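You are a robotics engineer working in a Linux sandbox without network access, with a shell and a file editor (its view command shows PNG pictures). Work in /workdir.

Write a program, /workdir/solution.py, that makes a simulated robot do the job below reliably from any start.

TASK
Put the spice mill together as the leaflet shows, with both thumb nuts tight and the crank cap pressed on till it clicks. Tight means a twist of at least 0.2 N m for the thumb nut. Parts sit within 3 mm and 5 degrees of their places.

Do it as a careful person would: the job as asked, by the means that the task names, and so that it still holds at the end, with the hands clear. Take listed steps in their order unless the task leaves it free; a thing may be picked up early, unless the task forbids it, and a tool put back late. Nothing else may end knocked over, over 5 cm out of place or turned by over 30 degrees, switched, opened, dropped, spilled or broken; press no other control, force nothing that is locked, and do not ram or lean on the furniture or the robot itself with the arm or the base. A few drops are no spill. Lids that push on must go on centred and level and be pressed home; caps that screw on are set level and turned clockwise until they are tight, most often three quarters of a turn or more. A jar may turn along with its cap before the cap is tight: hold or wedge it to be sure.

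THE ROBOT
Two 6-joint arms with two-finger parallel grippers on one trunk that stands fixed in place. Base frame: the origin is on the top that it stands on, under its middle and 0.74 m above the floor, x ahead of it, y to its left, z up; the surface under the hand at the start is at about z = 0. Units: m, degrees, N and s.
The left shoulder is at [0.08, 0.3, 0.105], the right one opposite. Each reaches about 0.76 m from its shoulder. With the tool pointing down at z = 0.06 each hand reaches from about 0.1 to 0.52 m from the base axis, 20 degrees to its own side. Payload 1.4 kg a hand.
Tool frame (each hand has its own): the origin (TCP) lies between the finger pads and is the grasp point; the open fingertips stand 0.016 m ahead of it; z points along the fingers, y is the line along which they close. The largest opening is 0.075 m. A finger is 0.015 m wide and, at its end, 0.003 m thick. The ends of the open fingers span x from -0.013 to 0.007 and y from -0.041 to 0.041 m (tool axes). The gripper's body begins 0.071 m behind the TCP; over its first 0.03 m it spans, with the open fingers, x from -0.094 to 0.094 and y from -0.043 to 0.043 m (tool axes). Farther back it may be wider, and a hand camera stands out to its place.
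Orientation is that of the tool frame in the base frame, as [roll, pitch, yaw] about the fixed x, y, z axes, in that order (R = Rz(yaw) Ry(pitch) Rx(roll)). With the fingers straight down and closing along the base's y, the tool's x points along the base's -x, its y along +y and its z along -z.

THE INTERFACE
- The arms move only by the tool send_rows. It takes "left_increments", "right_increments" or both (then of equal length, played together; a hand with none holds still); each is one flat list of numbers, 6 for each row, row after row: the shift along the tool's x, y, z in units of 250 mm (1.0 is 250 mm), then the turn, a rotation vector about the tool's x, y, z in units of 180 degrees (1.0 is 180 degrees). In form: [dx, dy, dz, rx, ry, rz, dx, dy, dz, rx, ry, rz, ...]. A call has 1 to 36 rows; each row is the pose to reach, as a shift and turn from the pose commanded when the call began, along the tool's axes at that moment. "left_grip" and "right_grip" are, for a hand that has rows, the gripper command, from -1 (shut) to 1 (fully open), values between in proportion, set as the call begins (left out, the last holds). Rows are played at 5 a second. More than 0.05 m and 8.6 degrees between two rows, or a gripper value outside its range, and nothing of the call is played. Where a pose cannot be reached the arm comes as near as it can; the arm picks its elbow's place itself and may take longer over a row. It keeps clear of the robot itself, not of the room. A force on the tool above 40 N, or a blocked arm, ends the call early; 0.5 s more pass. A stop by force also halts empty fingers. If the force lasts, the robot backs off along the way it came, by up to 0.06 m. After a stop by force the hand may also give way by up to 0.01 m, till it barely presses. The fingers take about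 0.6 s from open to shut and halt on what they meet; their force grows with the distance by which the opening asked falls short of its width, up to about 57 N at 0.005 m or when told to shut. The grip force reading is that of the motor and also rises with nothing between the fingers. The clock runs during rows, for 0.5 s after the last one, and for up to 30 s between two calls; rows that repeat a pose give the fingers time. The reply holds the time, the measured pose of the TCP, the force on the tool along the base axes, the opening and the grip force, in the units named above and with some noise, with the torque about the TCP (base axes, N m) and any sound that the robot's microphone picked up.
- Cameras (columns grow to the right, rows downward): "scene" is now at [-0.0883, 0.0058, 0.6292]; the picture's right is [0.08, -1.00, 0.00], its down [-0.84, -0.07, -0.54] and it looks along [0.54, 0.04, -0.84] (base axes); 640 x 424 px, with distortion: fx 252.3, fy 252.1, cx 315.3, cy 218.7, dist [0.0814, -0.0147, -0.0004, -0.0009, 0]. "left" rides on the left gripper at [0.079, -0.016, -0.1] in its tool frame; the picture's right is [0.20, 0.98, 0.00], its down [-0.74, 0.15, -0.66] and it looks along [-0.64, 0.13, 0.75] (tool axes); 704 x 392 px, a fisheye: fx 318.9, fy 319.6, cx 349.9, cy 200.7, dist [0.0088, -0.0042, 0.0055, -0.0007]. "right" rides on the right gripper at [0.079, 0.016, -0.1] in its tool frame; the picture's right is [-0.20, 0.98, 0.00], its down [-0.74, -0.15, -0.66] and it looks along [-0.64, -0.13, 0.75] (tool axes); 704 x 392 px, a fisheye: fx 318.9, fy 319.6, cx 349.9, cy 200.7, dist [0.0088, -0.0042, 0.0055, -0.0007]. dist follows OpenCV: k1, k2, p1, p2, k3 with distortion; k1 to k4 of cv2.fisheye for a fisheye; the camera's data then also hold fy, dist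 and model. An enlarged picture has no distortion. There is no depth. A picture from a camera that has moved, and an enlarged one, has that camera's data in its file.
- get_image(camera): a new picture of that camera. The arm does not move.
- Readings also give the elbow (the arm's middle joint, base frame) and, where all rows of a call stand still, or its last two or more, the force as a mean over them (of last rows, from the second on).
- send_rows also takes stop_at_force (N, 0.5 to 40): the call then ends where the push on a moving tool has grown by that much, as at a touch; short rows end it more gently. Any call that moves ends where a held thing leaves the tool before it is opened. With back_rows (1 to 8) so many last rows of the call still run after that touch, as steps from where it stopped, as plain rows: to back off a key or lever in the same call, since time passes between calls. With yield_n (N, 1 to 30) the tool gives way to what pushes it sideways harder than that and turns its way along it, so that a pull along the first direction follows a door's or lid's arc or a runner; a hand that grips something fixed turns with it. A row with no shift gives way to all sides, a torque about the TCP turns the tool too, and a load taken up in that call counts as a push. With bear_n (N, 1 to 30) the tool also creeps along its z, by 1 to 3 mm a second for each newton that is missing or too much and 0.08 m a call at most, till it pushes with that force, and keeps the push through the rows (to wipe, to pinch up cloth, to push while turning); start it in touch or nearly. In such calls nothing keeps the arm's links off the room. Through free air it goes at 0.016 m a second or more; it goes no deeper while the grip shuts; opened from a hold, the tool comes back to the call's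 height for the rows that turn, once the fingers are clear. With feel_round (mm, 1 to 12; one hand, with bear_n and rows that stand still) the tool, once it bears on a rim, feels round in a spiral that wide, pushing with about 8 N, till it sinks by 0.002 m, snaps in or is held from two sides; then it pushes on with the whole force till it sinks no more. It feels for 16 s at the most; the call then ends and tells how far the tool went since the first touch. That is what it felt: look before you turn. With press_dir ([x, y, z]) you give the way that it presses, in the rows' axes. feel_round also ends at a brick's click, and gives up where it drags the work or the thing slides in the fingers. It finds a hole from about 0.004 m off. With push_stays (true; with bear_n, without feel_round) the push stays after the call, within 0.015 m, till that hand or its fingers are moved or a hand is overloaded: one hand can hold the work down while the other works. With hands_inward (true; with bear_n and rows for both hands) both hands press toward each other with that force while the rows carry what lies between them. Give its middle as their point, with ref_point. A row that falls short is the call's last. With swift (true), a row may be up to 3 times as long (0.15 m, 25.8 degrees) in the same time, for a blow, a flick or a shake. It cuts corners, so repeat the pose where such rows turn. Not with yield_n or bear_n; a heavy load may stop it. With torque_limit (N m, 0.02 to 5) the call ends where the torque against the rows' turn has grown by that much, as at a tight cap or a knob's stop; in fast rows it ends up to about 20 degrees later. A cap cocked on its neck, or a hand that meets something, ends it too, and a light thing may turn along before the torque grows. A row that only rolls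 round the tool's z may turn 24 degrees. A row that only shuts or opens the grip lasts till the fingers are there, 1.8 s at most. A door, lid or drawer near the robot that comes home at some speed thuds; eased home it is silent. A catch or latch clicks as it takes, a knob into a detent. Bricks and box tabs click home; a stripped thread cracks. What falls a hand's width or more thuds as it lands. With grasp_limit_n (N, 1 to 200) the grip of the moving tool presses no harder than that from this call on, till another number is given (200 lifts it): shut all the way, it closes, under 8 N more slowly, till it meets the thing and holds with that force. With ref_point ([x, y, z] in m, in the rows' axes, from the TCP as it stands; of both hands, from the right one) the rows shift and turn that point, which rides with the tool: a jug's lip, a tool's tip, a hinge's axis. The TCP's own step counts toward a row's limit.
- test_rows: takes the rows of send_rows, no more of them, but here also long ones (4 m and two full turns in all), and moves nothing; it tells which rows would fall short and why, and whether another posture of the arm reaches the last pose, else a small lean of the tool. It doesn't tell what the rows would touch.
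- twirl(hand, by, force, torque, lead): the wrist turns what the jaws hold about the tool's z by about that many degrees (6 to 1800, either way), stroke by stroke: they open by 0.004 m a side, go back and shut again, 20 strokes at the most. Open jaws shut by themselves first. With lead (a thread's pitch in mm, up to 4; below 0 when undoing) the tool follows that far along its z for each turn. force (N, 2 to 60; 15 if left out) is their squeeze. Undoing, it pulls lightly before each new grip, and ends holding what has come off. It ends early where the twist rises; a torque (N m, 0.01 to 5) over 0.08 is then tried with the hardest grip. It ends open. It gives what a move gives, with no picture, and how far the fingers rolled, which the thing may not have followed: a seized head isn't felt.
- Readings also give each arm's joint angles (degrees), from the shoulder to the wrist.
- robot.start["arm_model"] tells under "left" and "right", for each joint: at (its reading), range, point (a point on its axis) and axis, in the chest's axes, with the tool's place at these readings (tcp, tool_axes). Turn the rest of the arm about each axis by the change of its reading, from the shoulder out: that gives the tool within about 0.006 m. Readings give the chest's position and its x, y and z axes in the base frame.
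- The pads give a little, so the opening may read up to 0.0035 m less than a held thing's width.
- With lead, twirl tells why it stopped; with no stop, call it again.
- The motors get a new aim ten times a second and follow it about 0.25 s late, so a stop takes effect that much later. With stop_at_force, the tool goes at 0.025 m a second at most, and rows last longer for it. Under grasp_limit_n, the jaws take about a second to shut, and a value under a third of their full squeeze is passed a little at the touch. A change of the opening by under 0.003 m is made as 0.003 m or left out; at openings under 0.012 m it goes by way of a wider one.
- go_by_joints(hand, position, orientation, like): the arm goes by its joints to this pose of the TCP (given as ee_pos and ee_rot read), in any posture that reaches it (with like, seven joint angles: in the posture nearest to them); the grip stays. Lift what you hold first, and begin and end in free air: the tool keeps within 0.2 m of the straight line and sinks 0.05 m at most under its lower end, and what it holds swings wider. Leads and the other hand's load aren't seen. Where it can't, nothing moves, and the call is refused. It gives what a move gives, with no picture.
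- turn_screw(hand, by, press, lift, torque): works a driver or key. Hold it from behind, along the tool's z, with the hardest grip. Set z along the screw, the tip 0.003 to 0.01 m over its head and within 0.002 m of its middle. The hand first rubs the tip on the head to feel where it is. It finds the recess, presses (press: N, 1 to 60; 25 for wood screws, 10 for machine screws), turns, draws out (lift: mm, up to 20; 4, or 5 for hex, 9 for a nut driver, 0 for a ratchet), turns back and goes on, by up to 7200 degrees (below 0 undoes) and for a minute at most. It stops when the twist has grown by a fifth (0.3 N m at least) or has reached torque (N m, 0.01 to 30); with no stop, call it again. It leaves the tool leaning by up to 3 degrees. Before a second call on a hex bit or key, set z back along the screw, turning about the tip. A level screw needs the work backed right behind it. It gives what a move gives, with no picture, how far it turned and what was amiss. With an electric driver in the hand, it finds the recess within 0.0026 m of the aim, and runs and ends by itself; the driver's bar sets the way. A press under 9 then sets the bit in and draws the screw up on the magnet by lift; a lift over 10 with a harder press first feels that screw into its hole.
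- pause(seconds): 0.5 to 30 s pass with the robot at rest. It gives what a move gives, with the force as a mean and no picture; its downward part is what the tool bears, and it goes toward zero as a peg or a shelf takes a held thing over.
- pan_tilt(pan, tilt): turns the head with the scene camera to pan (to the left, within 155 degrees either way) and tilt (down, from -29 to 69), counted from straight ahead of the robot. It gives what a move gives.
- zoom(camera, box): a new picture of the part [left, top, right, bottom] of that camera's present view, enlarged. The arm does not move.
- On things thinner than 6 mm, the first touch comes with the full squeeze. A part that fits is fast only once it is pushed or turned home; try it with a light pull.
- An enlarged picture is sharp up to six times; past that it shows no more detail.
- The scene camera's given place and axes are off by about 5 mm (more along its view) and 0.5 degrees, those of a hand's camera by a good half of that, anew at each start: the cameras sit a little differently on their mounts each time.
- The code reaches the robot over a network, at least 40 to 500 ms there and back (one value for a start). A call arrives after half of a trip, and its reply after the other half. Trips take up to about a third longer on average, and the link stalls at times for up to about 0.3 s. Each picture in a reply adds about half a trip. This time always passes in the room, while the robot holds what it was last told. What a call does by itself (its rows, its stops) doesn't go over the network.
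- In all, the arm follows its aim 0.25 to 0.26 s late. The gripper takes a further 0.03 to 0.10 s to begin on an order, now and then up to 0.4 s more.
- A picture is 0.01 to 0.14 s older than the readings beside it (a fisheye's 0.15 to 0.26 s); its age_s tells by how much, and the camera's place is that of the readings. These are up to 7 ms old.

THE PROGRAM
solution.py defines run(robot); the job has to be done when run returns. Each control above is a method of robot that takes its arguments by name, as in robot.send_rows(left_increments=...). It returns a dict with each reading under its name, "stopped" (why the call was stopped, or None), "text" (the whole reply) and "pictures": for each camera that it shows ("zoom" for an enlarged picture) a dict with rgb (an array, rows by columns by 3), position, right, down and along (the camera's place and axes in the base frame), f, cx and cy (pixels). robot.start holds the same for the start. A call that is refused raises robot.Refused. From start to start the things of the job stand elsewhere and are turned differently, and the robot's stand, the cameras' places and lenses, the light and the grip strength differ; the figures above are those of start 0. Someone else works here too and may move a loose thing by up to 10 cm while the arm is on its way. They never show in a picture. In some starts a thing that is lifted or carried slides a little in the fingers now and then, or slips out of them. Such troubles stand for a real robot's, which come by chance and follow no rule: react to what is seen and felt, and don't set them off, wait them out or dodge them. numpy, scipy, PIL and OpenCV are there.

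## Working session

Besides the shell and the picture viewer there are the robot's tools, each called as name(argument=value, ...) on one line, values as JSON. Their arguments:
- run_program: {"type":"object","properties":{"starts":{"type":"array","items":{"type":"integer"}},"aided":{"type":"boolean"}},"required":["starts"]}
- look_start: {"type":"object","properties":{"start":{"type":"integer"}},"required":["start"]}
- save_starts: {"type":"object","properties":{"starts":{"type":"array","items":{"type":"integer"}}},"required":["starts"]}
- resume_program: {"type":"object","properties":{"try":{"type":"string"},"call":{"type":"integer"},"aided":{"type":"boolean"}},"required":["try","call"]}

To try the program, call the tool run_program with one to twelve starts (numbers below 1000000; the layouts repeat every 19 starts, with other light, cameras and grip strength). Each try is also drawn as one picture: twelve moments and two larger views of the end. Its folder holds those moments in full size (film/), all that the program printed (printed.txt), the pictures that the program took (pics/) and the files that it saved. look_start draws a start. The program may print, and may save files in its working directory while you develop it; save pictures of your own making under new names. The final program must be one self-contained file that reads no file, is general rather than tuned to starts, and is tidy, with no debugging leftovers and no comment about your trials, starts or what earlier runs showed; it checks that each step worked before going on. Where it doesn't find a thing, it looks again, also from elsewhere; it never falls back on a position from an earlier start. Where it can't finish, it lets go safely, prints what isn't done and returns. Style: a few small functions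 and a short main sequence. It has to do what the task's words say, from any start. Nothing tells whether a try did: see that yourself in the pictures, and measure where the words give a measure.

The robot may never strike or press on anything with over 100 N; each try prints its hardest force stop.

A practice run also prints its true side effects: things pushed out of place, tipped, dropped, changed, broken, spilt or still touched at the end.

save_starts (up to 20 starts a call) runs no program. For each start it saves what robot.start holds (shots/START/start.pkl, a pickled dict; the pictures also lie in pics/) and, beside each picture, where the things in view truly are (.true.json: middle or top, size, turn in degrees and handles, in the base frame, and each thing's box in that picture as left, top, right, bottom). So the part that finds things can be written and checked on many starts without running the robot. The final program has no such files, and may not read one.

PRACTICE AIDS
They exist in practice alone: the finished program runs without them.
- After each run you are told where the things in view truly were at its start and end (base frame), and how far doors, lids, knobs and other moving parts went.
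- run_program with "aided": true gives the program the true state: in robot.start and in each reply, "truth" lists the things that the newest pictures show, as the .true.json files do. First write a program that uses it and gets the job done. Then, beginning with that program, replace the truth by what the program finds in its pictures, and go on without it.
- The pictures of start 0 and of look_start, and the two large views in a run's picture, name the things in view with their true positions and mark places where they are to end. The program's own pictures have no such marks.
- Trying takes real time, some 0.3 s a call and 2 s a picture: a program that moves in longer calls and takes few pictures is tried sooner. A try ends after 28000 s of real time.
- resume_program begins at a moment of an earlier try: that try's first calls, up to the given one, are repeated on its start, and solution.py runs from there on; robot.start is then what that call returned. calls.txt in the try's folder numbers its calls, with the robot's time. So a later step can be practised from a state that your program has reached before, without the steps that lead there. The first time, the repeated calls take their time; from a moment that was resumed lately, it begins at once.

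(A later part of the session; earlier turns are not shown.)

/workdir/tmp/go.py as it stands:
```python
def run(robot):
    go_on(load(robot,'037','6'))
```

```bash
cd /workdir; cat src/g_arm.py src/i_bench.py
```

```text
# ---------------------------------------------------------------- an arm

class Arm:
    """An arm with its fingers and camera. Poses and joint angles are the true ones, as far as they are known."""

    def __init__(self, robot, name):
        self.robot, self.name, self.side = robot, name, 1 if name == "left" else -1
        self.usual_offset, self.offset, self.slack, self.motors = np.zeros((4, 6))
        self.part, self.hold, self.resting = None, None, False
        self.lag = np.array([[-0.4, -1.65, -1.15, -1.3, -1.0, -0.95], [0.4, 1.3, 0.9, 1.2, 1.0, 1.0]])
        self.read(robot.start)
        self.sent, self.sure = self.reading, False
        self.mount = self.given_mount = inv(self.reading) @ camera_pose(robot.start["pictures"][name])
        self.lens = View(robot.start["pictures"][name], self.mount)

    def read(self, reply):
        self.reply = reply
        self.reading = pose(reply[self.name + "_ee_pos"], *reply[self.name + "_ee_rot"])
        self.opening = reply[self.name + "_grip_width"] / MM
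        self.force, self.torque = np.array(reply[self.name + "_wrist_force"]), np.array(reply[self.name + "_wrist_torque"])
        motors = np.delete(reply[self.name + "_joint angles"], 2)
        self.slack, self.motors = np.clip(self.slack - (motors - self.motors), -BACKLASH, BACKLASH), motors
        self.stopped = reply.get("stopped") or next((key for key in reply if "out of reach" in key), None)
        if self.stopped:
            self.sent, self.sure = self.reading, False

    @property
    def q(self):
        return inverse(self.side, self.reading) + self.offset + self.slack

    @property
    def T(self):
        return forward(self.side, self.q)

    @property
    def aim(self):
        return inverse(self.side, self.sent) + self.offset

    def jump(self, q):
        """Goes by the robot's own joint move, after which the commanded pose is known for sure."""
        T = forward(self.side, q - self.offset)
        reply = self.robot.go_by_joints(hand=self.name, position=T[:3, 3].tolist(), like=np.insert(q, 2, 0).tolist(),
                                        orientation=Rotation.from_matrix(T[:3, :3]).as_euler("xyz", degrees=True).tolist())
        self.sent, self.sure = T, True
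        self.read(reply)

    def play(self, aims, opening=None, **options):
        """Leads the joints through these aims, in rows as long as allowed."""
        last, rows, pace = self.aim - self.offset, [], 2.8 if options.get("swift") else 1
        for aim in np.clip(np.array(aims) - self.offset, LOW + 0.5, HIGH - 0.5):
            fifths = [forward(self.side, q) for q in np.linspace(last, aim, 6)]
            rates = np.array([apart(a, b, (0, 0, 0)) for a, b in zip(fifths, fifths[1:])]) * 5
            count = int(max(norm(rates[:, :3], axis=1).max() / 40, norm(rates[:, 3:], axis=1).max() / 8, abs(aim - last).max() / 9) / pace) + 1
            rows += [forward(self.side, q) for q in np.linspace(last, aim, count + 1)[1:]]
            last = aim
        if opening is not None:
            options[self.name + "_grip"] = float(np.clip(opening / 37.5 - 1, -1, 1))
        for k in range(0, len(rows), 36):
            steps = [untwist(inv(self.sent) @ T) / np.repeat([0.25, np.pi], 3) for T in rows[k:k + 36]]
            reply = self.robot.send_rows(**{self.name + "_increments": np.ravel(steps).tolist()}, **options)
            self.sent = rows[k:k + 36][-1]
            if DEBUG: before = self.motors
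            self.read(reply)
            if DEBUG: laglog(self, before, aims)
            if self.stopped:
                raise Trouble(f"the {self.name} arm was stopped ({self.stopped})")

    def lead(self, change):
        """How far ahead of the joints to aim so that they make this change against their friction."""
        way = np.clip(change / 0.15, -1, 1)
        return self.lag.mean(0) + way * ((self.lag[1] - self.lag[0]) / 2 + BACKLASH) - (1 - abs(way)) * self.slack

    def travel(self, waypoints, **options):
        """Moves through joint waypoints, pausing at each so that no corner is cut."""
        points = [self.q, *waypoints]
        aims = [b + self.lead(b - a) for a, b in zip(points, points[1:]) if abs(b - a).max() > 0.1 for _ in range(2)]
        self.play(aims or [self.aim], **options)

    def adapt(self, before, way):
        """Learns by how much the joints that have just moved stay behind their aims."""
        for j in np.flatnonzero((self.motors - before) * way > 0.15):
            row = int(way[j] > 0)
            self.lag[row, j] += 0.4 * (self.aim[j] - self.offset[j] - self.motors[j] - self.lag[row, j])

    def follow(self, poses, **options):
        """Moves the tool through these poses, one a row."""
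        path, before = np.array([inverse(self.side, T) for T in (self.T, *poses)]), self.motors
        leads = self.lead(np.diff(path, axis=0))
        self.play([path[0] + 0.7 * leads[0], *(path[1:] + leads), *[path[-1] + leads[-1]] * 2], **options)
        if norm(self.T[:3, 3] - poses[-1][:3, 3]) < min(5 * MM, 0.4 * norm((poses[-1] - forward(self.side, path[0]))[:3, 3])):
            self.adapt(before, np.sign(path[-1] - path[-2]) * (abs(path[-1] - path[-2]) > 0.15))

    def glide(self, T, step=8, **options):
        """Moves the tool along a straight line, by about step mm a row."""
        change = untwist(inv(self.T) @ T)
        count = int(max(norm(change[:3]) / MM, 2 * np.degrees(norm(change[3:]))) / step) + 1
        self.follow([self.T @ twist(change * (k + 1) / count) for k in range(count)], **options)

    def best_nudge(self, T, point, within):
        """The change of as few joints as will do to bring the tool to a pose."""
        error, rates = apart(self.T, T, point) / within, jacobian(self.side, self.q, point) / np.array(within)[:, None]
        changes = [np.linalg.lstsq(rates * chosen, error, rcond=None)[0] * chosen for chosen in SUBSETS]
        return min(changes, key=lambda d: ((error - rates @ d) ** 2).sum() + ((rates * (d != 0) * JITTER) ** 2).sum())

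    def settle(self, T, point=(0, 0, 0), within=(1, 1, 1, 1, 1, 1), tries=6):
        """Nudges the joints until a point of the tool is at its place within so many mm and degrees."""
        extra = np.zeros(6)
        for _ in range(tries):
            if (abs(apart(self.T, T, point)) < within).all():
                break
            change, before = self.best_nudge(T, point, within), self.motors
            if DEBUG > 1: print('   settle', apart(self.T, T, point), 'want', change, end=' ')
            way = np.sign(change)
            aim = self.q + change + self.lead(way) + way * extra
            self.play([(self.aim + aim) / 2, aim, aim])
            extra = np.where((self.motors - before) * way > 0.15, 0, extra + 0.15 * abs(way))
            self.adapt(before, way)
            if DEBUG > 1: print('got', self.motors - before)

    def press(self, force, point, shake=0.0):
        """Pushes a point of the tool with a force (N), shaking the joints loose by so many degrees if asked."""
        torques = np.degrees(jacobian(self.side, self.q, point)[:3].T * MM) @ force
        aim = self.q + self.lag.mean(0) + torques / STIFFNESS
        swing = np.sign(shake) * (self.lag[1] - self.lag[0]) / 2 + shake * np.array([0.3, 0, 0, 1, 1, 2])
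        shakes = [aim + swing * np.cos(phase + np.array([0, 0, 0, 1.6, 0, 0.8])) * (1, 0, 0, 1, 1, 1) for phase in np.arange(16) * np.pi / 4]
        self.play([(self.aim + aim) / 2, aim, *(shakes if shake else [aim] * 2), aim])

    def grip(self, opening, **options):
        self.play([self.aim] * 2, opening=opening, **options)

    def holds(self):
        return self.part is not None and abs(self.opening - self.part.width + 1.5) < 5

    def cloud(self):
        points = hand_cloud(self.side, int(np.ceil(self.opening / 5)) * 5)
        return np.vstack([points, apply(self.hold, self.part.shape.cloud)]) if self.part else points

    def look(self, at=None, radius=0.0):
        """A picture from the hand; enlarged round a place, if one is given."""
        if at is None:
            picture = self.robot.get_image(camera=self.name)["pictures"][self.name]
        else:
            square = self.lens.box_round(apply(inv(self.T), at), radius, border=90)
            picture = self.robot.zoom(camera=self.name, box=square)["pictures"]["zoom"]
        self.reading = camera_pose(picture) @ inv(self.given_mount)
        return View(picture, self.T @ self.mount, [(fingers(round(self.opening)), self.T), (PALM, self.T)])

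    def wake(self):
        """Lifts the hand out of the scene camera's way and checks its own camera."""
        self.play([[self.q[0], 0, 88, 75, 90, 0]], opening=75)
        self.travel([REST])
        self.jump(REST)
        self.align_camera()
        self.resting = True

    def align_camera(self):
        """Finds the camera's true place on the hand from where it sees the fingertips."""
        view, tips = self.look(self.T[:3, 3], 0.052), fingers(round(self.opening, 1))
        view.blinds = []
        T, share = view.locate(tips, self.T, (3, 3, 3, 0.1, 0.1, 0.4))
        if DEBUG: print('mount', self.name, untwist(inv(self.T) @ T) / UNITS, round(share, 2))
        self.mount = inv(T) @ self.T @ self.mount
        self.lens.T, self.lens.eye = self.mount, self.mount[:3, 3]

    def learn(self, seen, known):
        """Corrects the joint angles from a thing that was seen at one pose and is known to be at another."""
        self.offset = self.offset + inverse(self.side, known @ inv(seen) @ self.T) - self.q


JITTER = np.array([0.1, 0.2, 0.25, 0.18, 0.1, 0.1])
BACKLASH = np.array([0.17, 0, 0, 0, 0.15, 0.12])
SUBSETS = np.array(list(itertools.product((0, 1), repeat=6)))[1:]
STIFFNESS = np.radians([80, 80, 80, 10, 10, 10])
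REST = np.array([5, -25, 75, 60, 90, 0.0])


# ---------------------------------------------------------------- the bench: what stands where

class Bench:
    def __init__(self, robot):
        self.robot, self.arms = robot, [Arm(robot, "left"), Arm(robot, "right")]
        self.parts = new_parts()
        self.drawer, self.ring, self.spindle, self.hopper, *self.nuts, self.crank, self.cap = self.parts
        self.mill, self.block, self.leaflet = Thing("mill", MILL), Thing("block", BLOCK, 4), Thing("leaflet", LEAFLET)
        self.overview, self.scene_fix = None, np.eye(4)

    def things(self, *but):
        held = [arm.part for arm in self.arms]
        return [t for t in (self.mill, self.block, self.leaflet, *self.parts) if t.T is not None and t not in (*but, *held)]

    def room(self, arm, *but):
        """All that an arm must keep clear of while the other one rests."""
        fixed = [(np.eye(4), corners) for corners in (TOP, MAST, *ROBOT.pieces)] + [(self.mill.T, WALL), (forward(-arm.side, REST), HAND)]
        fixed += [(pose(point), box(*[(-50, 50)] * 3)) for point in limbs(-arm.side, REST)]
        return Room(fixed + [piece for thing in self.things(*but) for piece in solid(thing)])

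    def blinds(self, thing, arm=None):
        """The shapes that may hide the thing."""
        middle = apply(thing.T, thing.shape.middle)
        near = [(t.shape, t.T) for t in self.things(thing, self.leaflet)
                if norm(apply(t.T, t.shape.middle) - middle) < t.shape.radius + thing.shape.radius + 0.06]
        return near + ([(arm.part.shape, arm.T @ arm.hold)] if arm and arm.part not in (None, thing) else [])

    def go(self, arm, T, **options):
        """Moves an arm round the things to a tool pose."""
        self.rest(*[other for other in self.arms if other is not arm or not arm.sure])
        arm.offset, arm.resting = arm.usual_offset, False
        arm.travel(route(arm, self.room(arm), inverse(arm.side, T)), **options)

    def rest(self, *arms):
        for arm in arms:
            if not arm.resting:
                arm.offset = arm.usual_offset
                arm.travel(route(arm, self.room(arm), REST))
            if not arm.sure:
                arm.jump(REST)
            arm.resting = True

    def scene(self, at=None, radius=0.0):
        """A picture from the scene camera; enlarged round a place, if one is given."""
        if at is None:
            picture = self.robot.get_image(camera="scene")["pictures"]["scene"]
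            self.overview = View(picture, self.scene_fix @ camera_pose(picture))
            return self.overview
        picture = self.robot.zoom(camera="scene", box=self.overview.box_round(at, radius))["pictures"]["zoom"]
        return View(picture, self.scene_fix @ camera_pose(picture))

    def find_mill(self):
        poses = [pose((0.32, y, 0), z=turn) for y in (-0.2, 0, 0.2) for turn in range(-66, 67, 6)]
        for pan in (25, -25, 0)[::-1]:
            self.robot.pan_tilt(pan=pan, tilt=58)
            T, share = best_stand(self.scene(), MILL, poses, 120)
            if DEBUG: print('mill', share, T[:2, 3], heading(T))
            if share > 0.55:
                self.mill.T = self.scene(apply(T, MILL.middle), 0.14).locate(MILL, T, (5, 5, 0, 0, 0, 2))[0]
                return
        raise Trouble("the mill is not to be seen")

    def scan(self, look):
        """Finds the missing things among the patches that stand out from the table in a camera's view."""
        wide, passed = None, (abs(apply(inv(self.mill.T), TABLE)[..., :2] + (0.045, 0)) > (0.405, 0.57)).any(-1)
        for _ in range(16):
            missing = {t.shape: t for t in (self.block, *self.parts[::-1]) if t.T is None and t is not self.spindle}
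            if not missing:
                break
            wide = wide or look()
            known = [(t.shape, t.T) for t in self.things()]
            cells = open_table(wide, [*known, (ROBOT, np.eye(4))])
            warm, dark = tints(wide, cells) if cells.any() else (cells, cells)
            patch = largest_patch((warm | dark) & ~passed)
            if patch is None:
                break
            close = look(TABLE[patch].mean(0), 0.04 + 1.5 * CELL * patch.sum() ** 0.5)
            thing, T = recognise(close, missing.values(), patch, known, cells, warm, dark)
            if DEBUG: print('  patch', TABLE[patch].mean(0)[:2], patch.sum(), thing and thing.name, snap(close, [(thing.shape, T, known)] if thing else [], 'patch'))
            if thing is None:
                passed |= patch
                continue
            thing.T = T
            if thing is self.block and self.spindle.T is None:
                share = close.locate(SPINDLE, moved(T, z=8), (1, 1, 1, 1, 1, 1), others=known)[1]
                if DEBUG: print('  spindle', share)
                self.spindle.T = moved(T, z=8) if share > 0.35 else None

    def find_leaflet(self):
        poses = [self.mill.T @ pose((0.17, y, 0), z=turn) for y in (-0.3, -0.1, 0.1, 0.3) for turn in range(-21, 22, 3)]
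        T, share = best_stand(self.scene(), LEAFLET, poses, 130, [(MILL, self.mill.T)], (10, 10, 3, 0.5, 0.5, 3))
        if DEBUG: print('leaflet', share, T[:2, 3], heading(T))
        self.leaflet.T = T if share > 0.42 else None

    def on_mill(self, T):
        return T is not None and (abs(apply(inv(self.mill.T), T[:3, 3])[:2]) < 0.075).all() and T[2, 3] > 5 * MM

    def survey(self):
        """Looks over the table with the scene camera, and finds anew all that is no longer where it was."""
        self.rest(*self.arms)
        view = self.scene()
        for thing in self.things(self.mill, self.leaflet, self.spindle):
            if thing.fitted or self.on_mill(thing.T):
                continue
            others = self.blinds(thing)
            shown = len(view.edges(thing.shape, thing.T, others)[0]) / (1 + len(view.edges(thing.shape, thing.T)[0]))
            share = view.fit(thing.shape, thing.T, thing.T, (4, 4, 0, 0, 0, 2), thing.T, others, slack=5)[1]
            if DEBUG: print(f'  check {thing.name} shown {shown:.2f} share {share:.2f}')
            if shown > 0.5 and share < 0.55:
                thing.T = None
        if self.spindle in self.things() and not self.on_mill(self.spindle.T) and self.block.T is None:
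            self.spindle.T = None
        if self.spindle.T is None:
            self.block.T = None
        self.scan(self.scene)

    def search(self):
        """Looks with the hands, from close by, for parts that the scene camera did not show."""
        ring = lathe((45, 10), sides=12)
        for x, y in ((0.13, 0), (0.12, 0.16), (0.12, -0.16), (-0.16, 0), (0, 0.3), (0, -0.3), (-0.1, 0.42), (-0.1, -0.42)):
            if all(part.T is not None for part in self.parts):
                return
            point = apply(self.mill.T, (x, y, 0))
            options = [(sum(MILL.hides(ring + (x, y, 0), apply(inv(self.mill.T) @ T, arm.lens.eye))) + 20 * norm(T[:3, 3] - point), arm, T)
                       for arm in self.arms for T in vantages(arm, self.room(arm), point)]
            if options:
                _, arm, T = min(options, key=lambda option: option[0])
                self.go(arm, T, opening=75)
                self.scan(arm.look)

    def sight(self, arm, doubt=(2, 2, 2, 0.6, 0.6, 0.6)):
        """Finds where the hand truly is from its view of the mill."""
        rough, before, arm.offset = doubt[0] > 5, arm.offset, arm.usual_offset
        view = arm.look() if rough else arm.look(apply(self.mill.T, (0, 0, 0.075)), 0.11)
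        T, share = view.locate(MILL, self.mill.T, doubt, arm.T, self.blinds(self.mill, arm), *((100, 6) if rough else ()))
        if DEBUG: print(f'  sight {share:.2f}', apart(arm.T, self.mill.T @ inv(T) @ arm.T, (0, 0, 0)), snap(view, [(MILL, T, self.blinds(self.mill, arm))], 'sight'))
        if share > 0.55:
            arm.learn(T, self.mill.T)
        else:
            arm.offset = before
        return share > 0.55

    def sample_views(self, arm):
        """Looks at the mill from postures far apart; gives their joint readings and the mill's pose in the tool frame."""
        poses, samples, tried = vantages(arm, self.room(arm), apply(self.mill.T, (0, 0, 0.06))), [], []
        while poses and len(samples) < 4 and len(tried) < 8:
            others = tried or [np.array([0, 0, 200, 0, 90, 0])]
            poses.sort(key=lambda T: min(norm((inverse(arm.side, T) - q) * (1, 2, 2, 1, 1, 0.5)) for q in others))
            self.go(arm, poses.pop(), opening=75)
            tried.append(arm.q)
            if self.sight(arm, (14, 14, 8, 4, 4, 4)):
                arm.usual_offset = arm.offset
                if self.sight(arm):
                    samples.append((arm.q - arm.offset, inv(arm.T) @ self.mill.T))
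        if len(samples) < 2:
            raise Trouble(f"the {arm.name} hand does not see the mill")
        return samples

    def calibrate(self):
        """Finds the errors of the joint readings, and by how much the scene camera misplaces things."""
        def misfit(x):
            mill = moved(self.mill.T, *x[12:14]) @ pose(z=x[14])
            errors = [apart(mill, forward(arm.side, q + offset) @ seen, (0, 0, 0.06)) / (1, 1, 1, 0.4, 0.4, 0.4)
                      for arm, offset, views in zip(self.arms, (x[:6], x[6:12]), samples) for q, seen in views]
            return np.r_[np.ravel(errors), x / np.r_[(1, 0.6, 0.6, 3, 3, 3) * 2, 12, 12, 1]]
        samples = [self.sample_views(arm) for arm in self.arms]
        x = least_squares(misfit, np.zeros(15), loss="soft_l1", f_scale=2).x
        if DEBUG: print('calib', x, 'rms', np.sqrt((misfit(x)[:-15] ** 2).mean()))
        self.arms[0].usual_offset, self.arms[1].usual_offset = x[:6], x[6:12]
        self.scene_fix = moved(self.mill.T, *x[12:14]) @ pose(z=x[14]) @ inv(self.mill.T)
        for thing in self.things():
            thing.T = self.scene_fix @ thing.T

    def spot(self, arm, part, doubt):
        """Finds a part anew from the hand, near where it is thought to be."""
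        view = arm.look(apply(part.T, part.shape.middle), part.shape.radius + 2 * doubt[0] * MM)
        T, share = view.locate(part.shape, part.T, doubt, others=self.blinds(part, arm))
        if DEBUG: print(f'  spot {part.name} {share:.2f}', apart(part.T, T, (0, 0, 0)), snap(view, [(part.shape, T, self.blinds(part, arm))], 'spot'))
        if share > 0.5:
            part.T = T
        return share > 0.5
```

```bash
cd /workdir; cat src/a_head.py src/b_geo.py src/e_parts.py exp/common.py exp/go.py
```

```text
import dataclasses
import functools
import itertools
import math

import cv2
import numpy as np
from scipy.ndimage import grey_erosion, grey_opening
from scipy.optimize import least_squares
from scipy.spatial import ConvexHull
from scipy.spatial.transform import Rotation

MM = 0.001
ALL_ROUND = tuple(range(0, 360, 15))
inv, norm = np.linalg.inv, np.linalg.norm


class Trouble(Exception):
    """A step that did not work out."""


# ---------------------------------------------------------------- poses

def pose(p=(0, 0, 0), x=0.0, y=0.0, z=0.0):
    """A 4x4 pose from a position (m) and turns about the fixed x, y, z axes (degrees)."""
    (cx, cy, cz), (sx, sy, sz) = np.cos(np.radians([x, y, z])), np.sin(np.radians([x, y, z]))
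    return np.array([[cz * cy, cz * sy * sx - sz * cx, cz * sy * cx + sz * sx, p[0]],
                     [sz * cy, sz * sy * sx + cz * cx, sz * sy * cx - cz * sx, p[1]],
                     [-sy, cy * sx, cy * cx, p[2]], [0, 0, 0, 1]])


def twist(v):
    """A pose from a shift and a rotation vector."""
    T = pose(v[:3])
    T[:3, :3] = cv2.Rodrigues(np.array(v[3:], float))[0]
    return T


def untwist(T):
    return np.r_[T[:3, 3], Rotation.from_matrix(T[:3, :3]).as_rotvec()]


def apply(T, points):
    return np.asarray(points) @ T[:3, :3].T + T[:3, 3]


def heading(T):
    return np.degrees(np.arctan2(T[1, 0], T[0, 0]))


def lean(T):
    return np.degrees(np.arccos(np.clip(T[2, 2], -1, 1)))


def unit(v):
    return v / np.maximum(norm(v, axis=-1, keepdims=True), 1e-12)


# ---------------------------------------------------------------- the things on the table

STUDS = [(50.9, -50.9), (-50.9, 50.9)]
MILL = Shape([box((-67.7, 67.7), (-67.7, 67.7), (9.7, 73.2)), box((-75.6, 75.6), (-75.6, 75.6), (0, 9.7)),
              box((-12.2, 12.2), (-97.5, 97.5), (0, 2)),
              *[lathe((2.9, 73.2), (2.9, 91.4), (2.1, 93), at=at, sides=16) for at in STUDS]],
             [hexagon(45.1, 60.4, 73.2), rod(5.3, 60.39, 60.4), box((-67.7, -67.69), (-35.2, 35.2), (52.9, 67.8)),
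              box((-67.7, 20), (-29.5, 29.5), (9.7, 46.3))], pitch=2.5)
DRAWER = Shape([bevelled((3, 93.3), (-28.6, 28.6), (0, 33.3), 1.4), bevelled((-3, 3), (-32.6, 32.6), (0, 39.3), 1.3),
                apply(pose((-3 * MM, 0, 20.3 * MM), y=-90), lathe((4.9, 0), (8.85, 8), (8.85, 16.1), (5.6, 18.1)))],
               [box((6.4, 89.9), (-25.2, 25.2), (2.8, 33.3))], pitch=2)
RING = Shape([hexagon(44.05, 0, 25.3)], [rod(17.7, 25.29, 25.3)])
SPINDLE = Shape([lathe((12.4, 8), (7.2, 31.8)), rod(6, 31.8, 90), hexagon(8, 90, 100.8),
                 lathe((3.3, 100.8), (3.3, 109), (2.3, 110))], pitch=1)
HOPPER = Shape([np.vstack([box((-83, 83), (-11.9, 11.9), (0, 2.9)), box((-5, 5), (-35.4, 35.4), (0, 2.9))]),
                lathe((29.9, 2.9), (33.9, 48.1)), rod(10.55, 47.6, 63.1)],
               [rod(3.9, 0, 2.9, (72.1, 0)), rod(3.9, 0, 2.9, (-72.1, 0)), rod(6.2, 63.09, 63.1)], pitch=2)
NUT = Shape([lathe((12.75, 4.8), (12.75, 16.3), (12, 17.6)), rod(7, 0, 4.8)], [rod(3.25, 17.59, 17.6)], pitch=1)
CRANK = Shape([rod(9.97, 0, 10.95), box((0, 78.5), (-5.9, 5.9), (0.6, 4.3)),
               lathe((5.8, 4.3), (10.4, 13.7), (10.4, 27.6), (6, 32.7), at=(70, 0))],
              [apply(pose(z=30), hexagon(8.6, 10.94, 10.95))], pitch=1)
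CAP = Shape([lathe((8.6, 0), (8.6, 12.6), (7.15, 15.6), (3.8, 17.3), (0.5, 18))], pitch=1)
PALM = Shape([box((-95, 21), (-60, 60), (-100, -71))], pitch=20)
BLOCK = Shape([box((-30, 30), (-30, 30), (0, 16))], pitch=2)
PANELS = [((-200, 200), (14, 285)), ((-200, 0), (14, 106)), ((-100, 100), (106, 285)), ((0, 200), (106, 196)), ((-200, 0), (196, 285))]
LEAFLET = Shape([apply(pose(y=32), box((0, 0.5), (-210, 210), (0, 313)))],
                [apply(pose(y=32), box((-0.01, 0), *panel)) for panel in PANELS], pitch=5)
ROBOT = Shape([box((-50, 50), (-50, 50), (0, 65)), box((-35, 35), (-35, 35), (65, 125)), box((-50, 18), (-20, 20), (125, 300)),
               *[box(xs, (y - half, y + half), (0, z)) for y in (300, -300) for xs, half, z in (((15, 92), 105, 8), ((10, 118), 48, 150))]],
              pitch=50)
TIP = Shape(SPINDLE.pieces[2:], pitch=0.5)
TOP, WALL = box((-900, 900), (-900, 900), (-99, 0)), box((395, 500), (-900, 900), (0, 900))
MAST = box((-110, -10), (-25, 25), (300, 600))
HAND, DRAWER_LANE = box((-95, 96), (-50, 50), (-260, 16)), box((-222, -75), (-64, 64), (0, 50))


@dataclasses.dataclass(eq=False)
class Thing:
    """Something on the table, with its pose. The other fields tell how a part is handled (mm, degrees)."""
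    name: str
    shape: Shape
    turns: int = 1                # in how many turned positions it is the same
    warm: bool = True             # of wood or brass
    seat: np.ndarray = None       # its place in the mill's frame
    entry: tuple = (0, 0, 0)      # from the seat to where it is clear of the mill
    width: float = 0              # between the fingers
    tips: float = 0               # how low on it the fingertips reach
    headings: tuple = ALL_ROUND   # of the hand on it
    shift: float = 0              # of the grip along its x
    swing: int = 0                # how far the hand must be free to turn at the seat
    T: np.ndarray = None
    fitted: bool = False


def new_parts():
    def seat(x, y, z, turn=0):
        return pose(np.array([x, y, z]) * MM, z=turn)
    return [Thing("drawer", DRAWER, 1, True, seat(-105.7, 0, 9.7), (-65, 0, 0), 65, 9, (0, 180)),
            Thing("ring burr", RING, 6, False, seat(0, 0, 60.2), (0, 0, 13), 44, 15.5, ALL_ROUND[::4]),
            Thing("spindle", SPINDLE, 24, False, seat(0, 0, 52), (0, 0, 34), 12, 66),
            Thing("hopper", HOPPER, 2, True, seat(0, 0, 73.2, -45), (0, 0, 90), 21, 50),
            *[Thing("thumb nut", NUT, 24, True, seat(*at, 76.1), (0, 0, 18), 26, 4.5) for at in STUDS],
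            Thing("crank", CRANK, 1, False, seat(0, 0, 142.3, -90), (0, 0, 20), 18, 2, (30, 150, 210, 330), -3, 60),
            Thing("crank cap", CAP, 24, True, seat(0, 0, 153.4), (0, 0, 9), 17, 2)]


class Room:
    """What a hand must keep clear of, as boxes round convex pieces that are given with their poses."""

    def __init__(self, pieces):
        self.frames = np.array([inv(T @ pose((c.min(0) + c.max(0)) / 2))[:3] for T, c in pieces], np.float32)
        self.halves = np.array([np.ptp(c, axis=0) / 2 for _, c in pieces], np.float32)

    def gap(self, T, points):
        """The least distance (mm) from the boxes to points given in the frame T."""
        frames = self.frames @ T.astype(np.float32)
        outside = np.maximum(abs(frames[..., :3] @ points.T.astype(np.float32) + frames[..., 3:]) - self.halves[..., None], 0)
        return float(np.sqrt((outside ** 2).sum(1).min())) / MM

    def clearance(self, side, q, cloud):
        """The least distance (mm) from the boxes to an arm and to the points that ride on its tool."""
        return min(self.gap(forward(side, q), cloud), self.gap(np.eye(4), limbs(side, q)) - 45)


def solid(thing):
    """The pieces of a thing for a Room; the leaning leaflet as steps."""
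    steps = [box((z * 0.62 - 8, 200), (-215, 215), (0, z + 22)) for z in range(0, 265, 22)]
    return [(thing.T, corners) for corners in (steps if thing.shape is LEAFLET else thing.shape.pieces)]


@functools.cache
def hand_cloud(side, opening):
    """Points on the fingers (but for their very tips), the gripper and the camera, in the tool frame."""
    reach, camera = max(opening / 2 + 25, 50), -16 * side
    blocks = [box((-95, 15), (-reach, reach), (-100, -58)), box((-85, 0), (-40, 40), (-200, -100)),
              box((15, 96), (camera - 20, camera + 20), (-130, -82))]
    tips = fingers(opening).cloud
    return np.vstack([tips[tips[:, 2] < 12 * MM] - (0, 0, 4 * MM), *[skin(corners, 15) for corners in blocks]])




import pickle,time
DEBUG=1
TRIES=2
np.set_printoptions(precision=2,suppress=True,linewidth=200)
SN=[0]
say=print
LOG=open('log.txt','w')
def print(*a,**k): say(*a,**k,file=LOG,flush=True)
def snap(v,items,tag):
    im=v.rgb[...,::-1].copy()
    for shape,T,others in items:
        p,uv,n=v.edges(shape,T,others,most=1500)
        if len(uv):
            o,t=v.match(uv,n,1.5)
            for u,tt in zip(uv,t): cv2.circle(im,tuple(int(x) for x in u*16),14,(0,255,0) if tt>.3 else (0,0,255),-1,cv2.LINE_AA,4)
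    SN[0]+=1; cv2.imwrite(f'd{SN[0]:03d}_{tag}.jpg',im); return f'#{SN[0]}'
NAME={'mill drawer':0,'ring burr':1,'burr spindle':2,'brass hopper':3,'thumb nut':4,'mill crank':6,'crank cap':7}
def tpose(t):
    n=t['name']; c=t['centre']; T=pose((c[0],c[1],max(t['foot_top_z'][0],0)),z=t['yaw'])
    if n=='mill drawer': return T@pose(z=90)@pose((-0.034,0,0))
    if n in('ring burr',): return T@pose(z=90)
    if n=='burr spindle': return T@pose(z=90)
    if n=='mill crank': return T@pose((-0.0355,0,0))
    if n=='leaflet': return T@pose(z=90)@pose((-0.096,0,0))
    return T
def show_truth(b,*names):
    r=b.robot.get_image(camera='scene')
    for t in r.get('truth',[]):
        if t['name'] in names: print('TRUTH',t['name'],apply(inv(b.mill.T),t['centre'])*1000,t['yaw'],t.get('tilt'),t['foot_top_z'])
def report(b):
    for t in (b.mill,b.block,b.leaflet,*b.parts):
        if t.T is None: print('  ',t.name,'MISSING'); continue
        near=[x for x in b.robot.truth.values() if t.name.split()[-1] in x['name'] and t.name!='mill' and (t.name!='crank' or 'cap' not in x['name'])]
        x=min(near,key=lambda x:norm(tpose(x)[:2,3]-t.T[:2,3])) if near else None
        print('  ',t.name,t.T[:3,3]*1000,round(heading(t.T)),apart(tpose(x),t.T,(0,0,0)) if x else '')
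class Tap:
    def __init__(s,robot,n=0): s.r=robot; s.n=n; s.start=robot.start; s.Refused=robot.Refused; s.truth={}; s.t=0
    def __getattr__(s,k):
        f=getattr(s.r,k)
        def g(**kw):
            s.n+=1; r=f(**kw); s.last=r; s.t=r.get('time',s.t)
            for x in r.get('truth',[]): s.truth[x['name']+(str(np.round(x['centre'],2)) if x['name']=='thumb nut' else '')]=x
            t=r['text']
            if r.get('stopped'): print('   STOP',s.n,r['stopped'])
            for l in t.split('\n'):
                if not l.startswith(('time','left_','right_','chest','head pan','taken','stops so far','left joints allow','right joints allow')) and l!=r.get('stopped') and 'f, cx and cy' not in l: print('   NOTE',s.n,k,l[:300],{x:r[x] for x in r if not x.startswith(('time','left_','right_','chest','head','text','stopped','pictures','truth','left joints','right joints'))})
            return r
        return g
def save(b,tag):
    st=dict(n=b.robot.n,things=[{k:v for k,v in vars(t).items() if k in('T','fitted')} for t in (b.mill,b.block,b.leaflet,*b.parts)],
      arms=[{k:(b.parts.index(v) if k=='part' and v else v.data if k=='lens' else {} if k=='reply' else v) for k,v in vars(a).items() if k!='robot'} for a in b.arms],
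      rest={k:v for k,v in vars(b).items() if isinstance(v,(np.ndarray,int,float,bool))})
    pickle.dump(st,open(f'ck_{tag}.pkl','wb')); print('CHECKPOINT',tag,b.robot.n,'t',b.robot.t)
def load(robot,run,tag):
    import glob
    st=pickle.load(open(glob.glob(f'/workdir/runs/{run}*/ck_{tag}.pkl')[0],'rb'))
    global Arm
    keep=Arm; Arm=lambda *a:None
    b=Bench(Tap(robot,st['n'])); Arm=keep; vars(b).update(st['rest'])
    for t,d in zip((b.mill,b.block,b.leaflet,*b.parts),st['things']): vars(t).update(d)
    b.arms=[]
    for d in st['arms']:
        a=Arm.__new__(Arm); vars(a).update(d); a.robot=b.robot; a.lens=View(d['lens'],a.mount); a.part=None if d['part'] is None else b.parts[d['part']]; b.arms.append(a)
    return b

LAG=open('lag.txt','w')
def laglog(a,before,aims):
    import sys
    say(sys._getframe(2).f_code.co_name,a.side,a.part.name.replace(' ','_') if a.part else '-',*np.r_[before,a.motors,a.aim-a.offset,a.force].round(2),file=LAG,flush=True)
def run(robot):
    go_on(load(robot,'RUN','TAG'))
```

```bash
cd /workdir; cat src/f_view.py src/h_plan.py src/c_kin.py
```

```text
# ---------------------------------------------------------------- seeing

def camera_pose(picture):
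    T = pose(picture["position"])
    T[:3, :3] = Rotation.from_matrix(np.array([picture["right"], picture["down"], picture["along"]]).T).as_matrix()
    return T


class View:
    """A picture with its camera; finds the edges of shapes in it."""

    def __init__(self, picture, T, blinds=()):
        self.data, self.rgb, self.blinds, self.maps = picture, picture["rgb"], list(blinds), {}
        self.T, self.eye, self.f = T, T[:3, 3], picture["f"]
        self.size = np.array(self.rgb.shape[1::-1])
        tone = np.log(cv2.GaussianBlur(self.rgb.astype(np.float32), (0, 0), 1.0) + 20)
        tone += 0.7 * (tone - tone.mean(2, keepdims=True))
        self.slopes = [cv2.Sobel(tone, -1, dx, 1 - dx, scale=1 / 8) for dx in (1, 0)]
        self.faint = max(0.012, 3 * np.median(norm(self.slopes[0][::4, ::4], axis=2)))

    def pixels(self, points):
        c, k = apply(inv(self.T), points), self.data.get("dist")
        flat = c[..., :2] / np.maximum(c[..., 2:], 1e-4)
        r = norm(flat, axis=-1, keepdims=True) + 1e-9
        if self.data.get("model") == "fisheye":
            flat *= np.arctan(r) / r * np.polyval([*k[3::-1], 1], np.arctan(r) ** 2)
        elif k is not None:
            flat *= np.polyval([k[4], k[1], k[0], 1], np.minimum(r, 2) ** 2)
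        return flat * [self.f, self.data.get("fy", self.f)] + [self.data["cx"], self.data["cy"]]

    def inside(self, uv, border=3):
        return ((uv > border) & (uv < self.size - border)).all(-1)

    def box_round(self, point, radius, border=0):
        """A square of the picture that holds a ball, for an enlarged picture."""
        half = np.clip(self.f * radius / norm(point - self.eye), self.size[0] / 12, self.size[1] / 2 - 1)
        u, v = np.clip(self.pixels(point), half + np.array([border, 0]), self.size - half - (border, 0))
        return [int(x) for x in (u - half, v - half, u + half, v + half)]

    def edges(self, shape, T, others=(), most=500):
        """The shape's edge points that show in the picture, their pixels and their normals there."""
        points, along = shape.outline(T, self.eye, [*self.blinds, *others])
        uv = self.pixels(apply(T, points))
        normal = unit(self.pixels(apply(T, points + along * 1e-4)) - uv)[:, ::-1] * (1, -1)
        keep = np.flatnonzero(self.inside(uv))
        keep = keep[np.linspace(0, len(keep), min(most, len(keep)), endpoint=False).astype(int)]
        return points[keep], uv[keep], normal[keep]

    def contrast(self, uv, normal):
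        """How steeply the colour changes across edges with these normals at these pixels."""
        gx, gy = (cv2.remap(g, uv.astype(np.float32), None, cv2.INTER_LINEAR) for g in self.slopes)
        nx, ny = normal[:, 0, None, None], normal[:, 1, None, None]
        return np.maximum(norm(gx * nx + gy * ny, axis=2) - 0.7 * norm(gy * nx - gx * ny, axis=2), 0)

    def match(self, uv, normal, blur):
        """For each edge point, the offset to the likeliest picture edge near it and the trust in that."""
        offsets = np.arange(-int(3 * blur + 2), int(3 * blur + 3))
        line = uv[:, None] + offsets[:, None] * normal[:, None]
        g = sum(self.contrast(line + s * normal[:, None, ::-1] * (1, -1), normal) for s in (-1.5, 0, 1.5)) / 3
        before, g, after = g[:, :-2], g[:, 1:-1], g[:, 2:]
        place = offsets[1:-1] + np.clip(0.5 * (before - after) / (before + after - 2 * g - 1e-9), -0.5, 0.5)
        trust = ((g > before) & (g >= after)) * g ** 2 / (g ** 2 + self.faint ** 2) * np.exp(-0.5 * (place / blur) ** 2)
        rows, best = np.arange(len(uv)), (trust * np.sqrt(g)).argmax(1)
        return place[rows, best], trust[rows, best]

    def windows(self, step, n):
        """Coarse maps of the edges in eight directions, as windows of n cells to each side."""
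        if step not in self.maps:
            across = [norm(self.slopes[0] * math.cos(a) + self.slopes[1] * math.sin(a), axis=2) for a in np.arange(8) * np.pi / 8]
            clean = [cv2.dilate(np.maximum(across[k] - 0.7 * across[k - 4], 0), np.ones((step | 1, step | 1))) for k in range(8)]
            self.maps[step] = np.array([cv2.GaussianBlur((g / (g + 2 * self.faint))[::step, ::step], (0, 0), 0.8) for g in clean])
        padded = np.pad(self.maps[step], ((0, 0), (n, n + 1), (n, n + 1)))
        return np.lib.stride_tricks.sliding_window_view(padded, (2 * n + 1, 2 * n + 1), (1, 2))

    def search(self, shape, poses, reach, others=(), level=False):
        """Slides each pose by up to reach (mm) across the picture to where it fits best; gives them best first."""
        scale = self.f * MM / norm(apply(poses[0], shape.middle) - self.eye)
        step = max(1, int(np.ceil(reach * scale / 24)), int(0.6 * scale))
        n, found = int(reach * scale / step) + 1, []
        windows = self.windows(step, n)
        for T in poses:
            points, uv, normal = self.edges(shape, T, others, most=200)
            bins = np.round(np.arctan2(normal[:, 1], normal[:, 0]) * 8 / np.pi).astype(int) % 8
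            u, v = np.round(uv / step).astype(int).T
            scores = windows[bins, v, u].sum(0) / max(len(uv), 20)
            middle = apply(T, points.mean(0) if len(points) else shape.middle)
            goal = self.pixels(middle) + (np.array(np.unravel_index(scores.argmax(), scores.shape))[::-1] - n) * step
            ways = np.eye(3)[:2] if level else np.linalg.svd([middle - self.eye])[2][1:]
            for _ in range(2):
                here = self.pixels(middle)
                move = np.linalg.lstsq((self.pixels(middle + MM * ways) - here).T / MM, goal - here, rcond=None)[0] @ ways
                middle, T = middle + move, pose(move) @ T
            found.append((scores.max(), T))
        return [T for _, T in sorted(found, key=lambda pair: -pair[0])]

    def fit(self, shape, T, prior, doubt, frame, others=(), slack=2.0):
        """The pose near T that lays the shape's edges on the picture's, and the share of them that agree.

        doubt tells how far the prior pose may be off along (mm) and about (degrees) the axes of the frame."""
        stiffness = 1 / (np.array(doubt) * UNITS + 1e-7)
        first = max(2.0, slack * MM * self.f / norm(apply(T, shape.middle) - self.eye))
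        for blur in np.r_[np.geomspace(first, 1.5, 6), 1.5, 1.5]:
            points, uv, normal = self.edges(shape, T, others)
            if len(points) < 12:
                return T, 0.0
            offset, trust = self.match(uv, normal, blur)
            local = apply(inv(frame) @ T, points)
            rates = np.array([((self.pixels(apply(frame @ twist(d * 1e-5), local)) - uv) * normal).sum(1) for d in np.eye(6)]).T / 1e-5
            step, drift = np.zeros(6), untwist(inv(frame) @ T @ inv(prior) @ frame)
            for _ in range(4):
                weight = np.sqrt(trust / (1 + (2 * (offset - rates @ step) / blur) ** 2) * min(1, 60 / len(uv))) / (0.5 * blur)
                step = np.linalg.lstsq(np.vstack([rates * weight[:, None], np.diag(stiffness)]),
                                       np.r_[offset * weight, -drift * stiffness], rcond=None)[0]
            T = frame @ twist(step) @ inv(frame) @ T
        return T, trust.mean()

    def locate(self, shape, prior, doubt, frame=None, others=(), guesses=12, fits=3):
        """Like fit, but from the best of several guesses within the doubt."""
        frame = prior if frame is None else frame
        spread = np.array(doubt) * UNITS
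        poses = [frame @ twist(d * spread) @ inv(frame) @ prior for d in SCATTER[:guesses]]
        reach = 2 * max(doubt[:3]) + 2
        starts = self.search(shape, poses, reach, others, level=doubt[2] == 0)[:fits] + [prior]
        slack = min(3.0, 0.06 * shape.radius / MM + 0.3)
        results = [self.fit(shape, T, prior, doubt, frame, others, slack) for T in starts]
        return max(results, key=lambda result: result[1])


UNITS = np.repeat([MM, np.pi / 180], 3)
SCATTER = np.vstack([np.zeros(6), np.random.default_rng(0).uniform(-1.2, 1.2, (99, 6))])


# ---------------------------------------------------------------- choosing how to take a part

TILTS = (0, 8, 16, 24, 32, 40, 48)


def moved(T, x=0.0, y=0.0, z=0.0):
    """The pose shifted along the base axes (mm)."""
    return pose(np.array([x, y, z]) * MM) @ T


def grip_on(part, heading, tilt):
    """The tool's pose in the part's frame."""
    height = part.tips + 5 * math.cos(math.radians(tilt)) + 7 * math.sin(math.radians(tilt))
    return hand_down((part.shift * MM, 0, height * MM), heading, tilt) @ pose((1.5 * MM, 0, -10.5 * MM))


def gape(part):
    return min(75, part.width + 20)


def joint_room(arm, T):
    """How far (degrees) the joints are from their limits at a tool pose."""
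    q = inverse(arm.side, T) - arm.offset
    return min((q - LOW).min(), (HIGH - q).min(), (155 - q[2]) / 2, (q[2] - 32) / 2)


def ease(arm, room, poses, opening):
    """How well the tool poses suit the arm: above 0 they can be done, and 10 is ample."""
    joints = min(joint_room(arm, T) for T in poses) - 2
    if joints < 0:
        return joints
    cloud = hand_cloud(arm.side, opening)
    return min(10, 1.5 * joints, min(room.clearance(arm.side, inverse(arm.side, T), cloud) for T in poses) - 3)


def ease_table(arm, room, part, T, entry=None, headings=ALL_ROUND):
    """The ease of taking the part at T, or of fitting it there from the entry, for each tilt and heading."""
    table = np.full((len(TILTS), len(ALL_ROUND)), -99.0)
    for (i, tilt), heading in itertools.product(enumerate(TILTS), headings):
        j, tool = heading // 15, T @ grip_on(part, heading, tilt)
        if entry is None:
            poses = [tool, moved(tool, z=25), tool @ pose((0, 0, -35 * MM))]
        else:
            poses = [tool, moved(tool, *entry), moved(tool, *np.add(entry, (0, 0, 8)))]
        table[i, j] = ease(arm, room, poses, gape(part) if entry is None else min(75, part.width + 10))
        table[i, j] -= 0.12 * tilt + 0.01 * abs(inverse(arm.side, tool)[5])
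    return table


def pair_up(part, taking, leaving, turns):
    """The best (ease, tilt, heading, turn) for a part that may be left turned by any of the turns."""
    options = [(min(a, b) + 0.1 * min(abs(a - b), 10), tilt, heading, turn)
               for i, tilt in enumerate(TILTS) for heading in part.headings for turn in turns
               for a, b in [(taking[i, heading // 15], leaving[i, (heading + turn) // 15 % 24])]]
    return max(options)


def vantages(arm, room, point):
    """Tool poses, well clear of everything, from which the hand's camera has the point in view."""
    poses = []
    for yaw, tilt, distance in itertools.product(ALL_ROUND[::2], (0, 20, 40), (0.21, 0.29)):
        R = hand_down((0, 0, 0), yaw, tilt)
        T = pose(point - apply(R, arm.lens.eye + distance * unit(np.array([-0.42, 0.1 * arm.side, 0.9])))) @ R
        if joint_room(arm, T) > 6 and room.clearance(arm.side, inverse(arm.side, T), hand_cloud(arm.side, 75)) > 40:
            poses.append(T)
    return poses


def raised(arm, q):
    """The posture q, and others above it that the arm can take."""
    bent = [q - (0, shoulder, elbow, 0, 0, 0) for shoulder, elbow in ((8, 0), (16, 0), (28, 0), (0, 20), (15, 20), (20, 45))]
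    upright = [inverse(arm.side, moved(forward(arm.side, q), z=z)) for z in (60, 120)]

    def sound(p):
        wrist = pose(z=arm.side * p[0])[:2, :2] @ ((forward(arm.side, p) @ inv(WRIST_TO_TOOL))[:2, 3] - (0.06, 0.3 * arm.side))
        return wrist[0] > 0.07 and (p - arm.offset > LOW + 3).all() and (p - arm.offset < HIGH - 3).all()
    return [q] + [p for p in bent + upright if sound(p)]


def route(arm, room, goal):
    """Joint waypoints to the goal that keep clear of the room; the hand rises as far as that takes."""
    cloud, start = arm.cloud(), arm.q
    ends = [min(25, 0.7 * room.clearance(arm.side, q, cloud)) for q in (start, goal)]

    @functools.cache
    def margin(a, b):
        path = np.linspace(a, b, int(abs(np.subtract(b, a)).max() / 2.5) + 2)
        needs = np.min([end + 2.5 * abs(path - q).max(1) for end, q in zip(ends, (start, goal))], axis=0).clip(0, 25)
        return min(room.clearance(arm.side, q, cloud) - need for q, need in zip(path, needs))
    ways = [np.array([start, up, over, goal]) for up in raised(arm, start) for over in raised(arm, goal)]
    ways.sort(key=lambda way: abs(np.diff(way, axis=0)).max(1).sum() + abs(way[1] - start).max() + abs(way[2] - goal).max())
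    best = (-np.inf, None)
    for way in ways:
        legs = list(map(tuple, way))
        least = min(margin(*legs[:2]), margin(*legs[2:]))
        least = min(least, margin(*legs[1:3])) if least > best[0] else least
        if least > best[0]:
            best = least, way[1:]
        if least >= 0:
            break
    if DEBUG and best[0] < 0: print('route margin', best[0])
    return best[1]


# ---------------------------------------------------------------- arm kinematics (side: 1 left, -1 right)

WRIST_TO_TOOL = pose((-0.044, 0, -0.1663), y=180)
LOW, HIGH = np.array([-148, -88, 22, -88, 2, -118]), np.array([173, 118, 175, 88, 178, 118])


def arm_frames(side, q):
    """The frames of the upper arm, the forearm and the wrist."""
    upper = pose((0.06, 0.3 * side, 0.105), z=-side * q[0]) @ pose((0.02, 0, 0), y=q[1])
    fore = upper @ pose((0, 0, 0.264), y=q[2] - 90)
    return upper, fore, fore @ pose((0.245, 0, 0.06), y=q[3] - 90)


def forward(side, q):
    return arm_frames(side, q)[2] @ pose((0, 0, -0.074), x=side * (q[4] - 90)) @ pose(z=side * q[5]) @ WRIST_TO_TOOL


def limbs(side, q):
    """Points inside the arm, which is about 45 mm thick round each of them."""
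    upper, fore, wrist = arm_frames(side, q)
    return np.vstack([apply(upper, np.linspace((0, 0, 0.15), (0, 0, 0.264), 3)), apply(wrist, ((0, 0, -0.06), (0.05, 0, -0.06))),
                      apply(fore, np.linspace((0.03, 0, 0.05), (0.245, 0, 0.06), 6))])


def inverse(side, T):
    wrist = T @ inv(WRIST_TO_TOOL)
    x, y, z = wrist[:3, 3] - (0.06, 0.3 * side, 0.105)
    swing = np.arctan2(y, x)
    R = pose(z=-np.degrees(swing)) @ wrist
    pitch, tip, roll = np.arctan2(R[0, 2], R[2, 2]), np.arcsin(-R[1, 2]), np.arctan2(R[1, 0], R[1, 1])
    r, z = np.hypot(x, y) - 0.02 + 0.074 * np.sin(pitch), z + 0.074 * np.cos(pitch)
    d, upper, fore = np.hypot(r, z), 0.264, np.hypot(0.245, 0.06)
    shoulder = np.arctan2(r, z) - np.arccos(np.clip((upper ** 2 + d ** 2 - fore ** 2) / (2 * upper * d), -1, 1))
    elbow = np.arccos(np.clip((d ** 2 - upper ** 2 - fore ** 2) / (2 * upper * fore), -1, 1)) + np.arctan2(0.06, 0.245)
    return np.degrees([-side * swing, shoulder, elbow, np.pi + pitch - shoulder - elbow, np.pi / 2 + side * tip, side * roll])


def apart(A, B, point):
    """From pose A to pose B: the shift of a point that rides on them (mm) and the turn (degrees), in base axes."""
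    return np.r_[(apply(B, point) - apply(A, point)) / MM, np.degrees(untwist(B @ inv(A))[3:])]


def jacobian(side, q, point):
    return np.array([apart(forward(side, q), forward(side, q + 0.01 * d), point) for d in np.eye(6)]).T / 0.01


def hand_down(p, yaw=0.0, tilt=0.0):
    """A tool pose with the fingers pointing down, tilted towards the heading yaw."""
    return pose(p, z=yaw) @ pose(y=180 - tilt)
```

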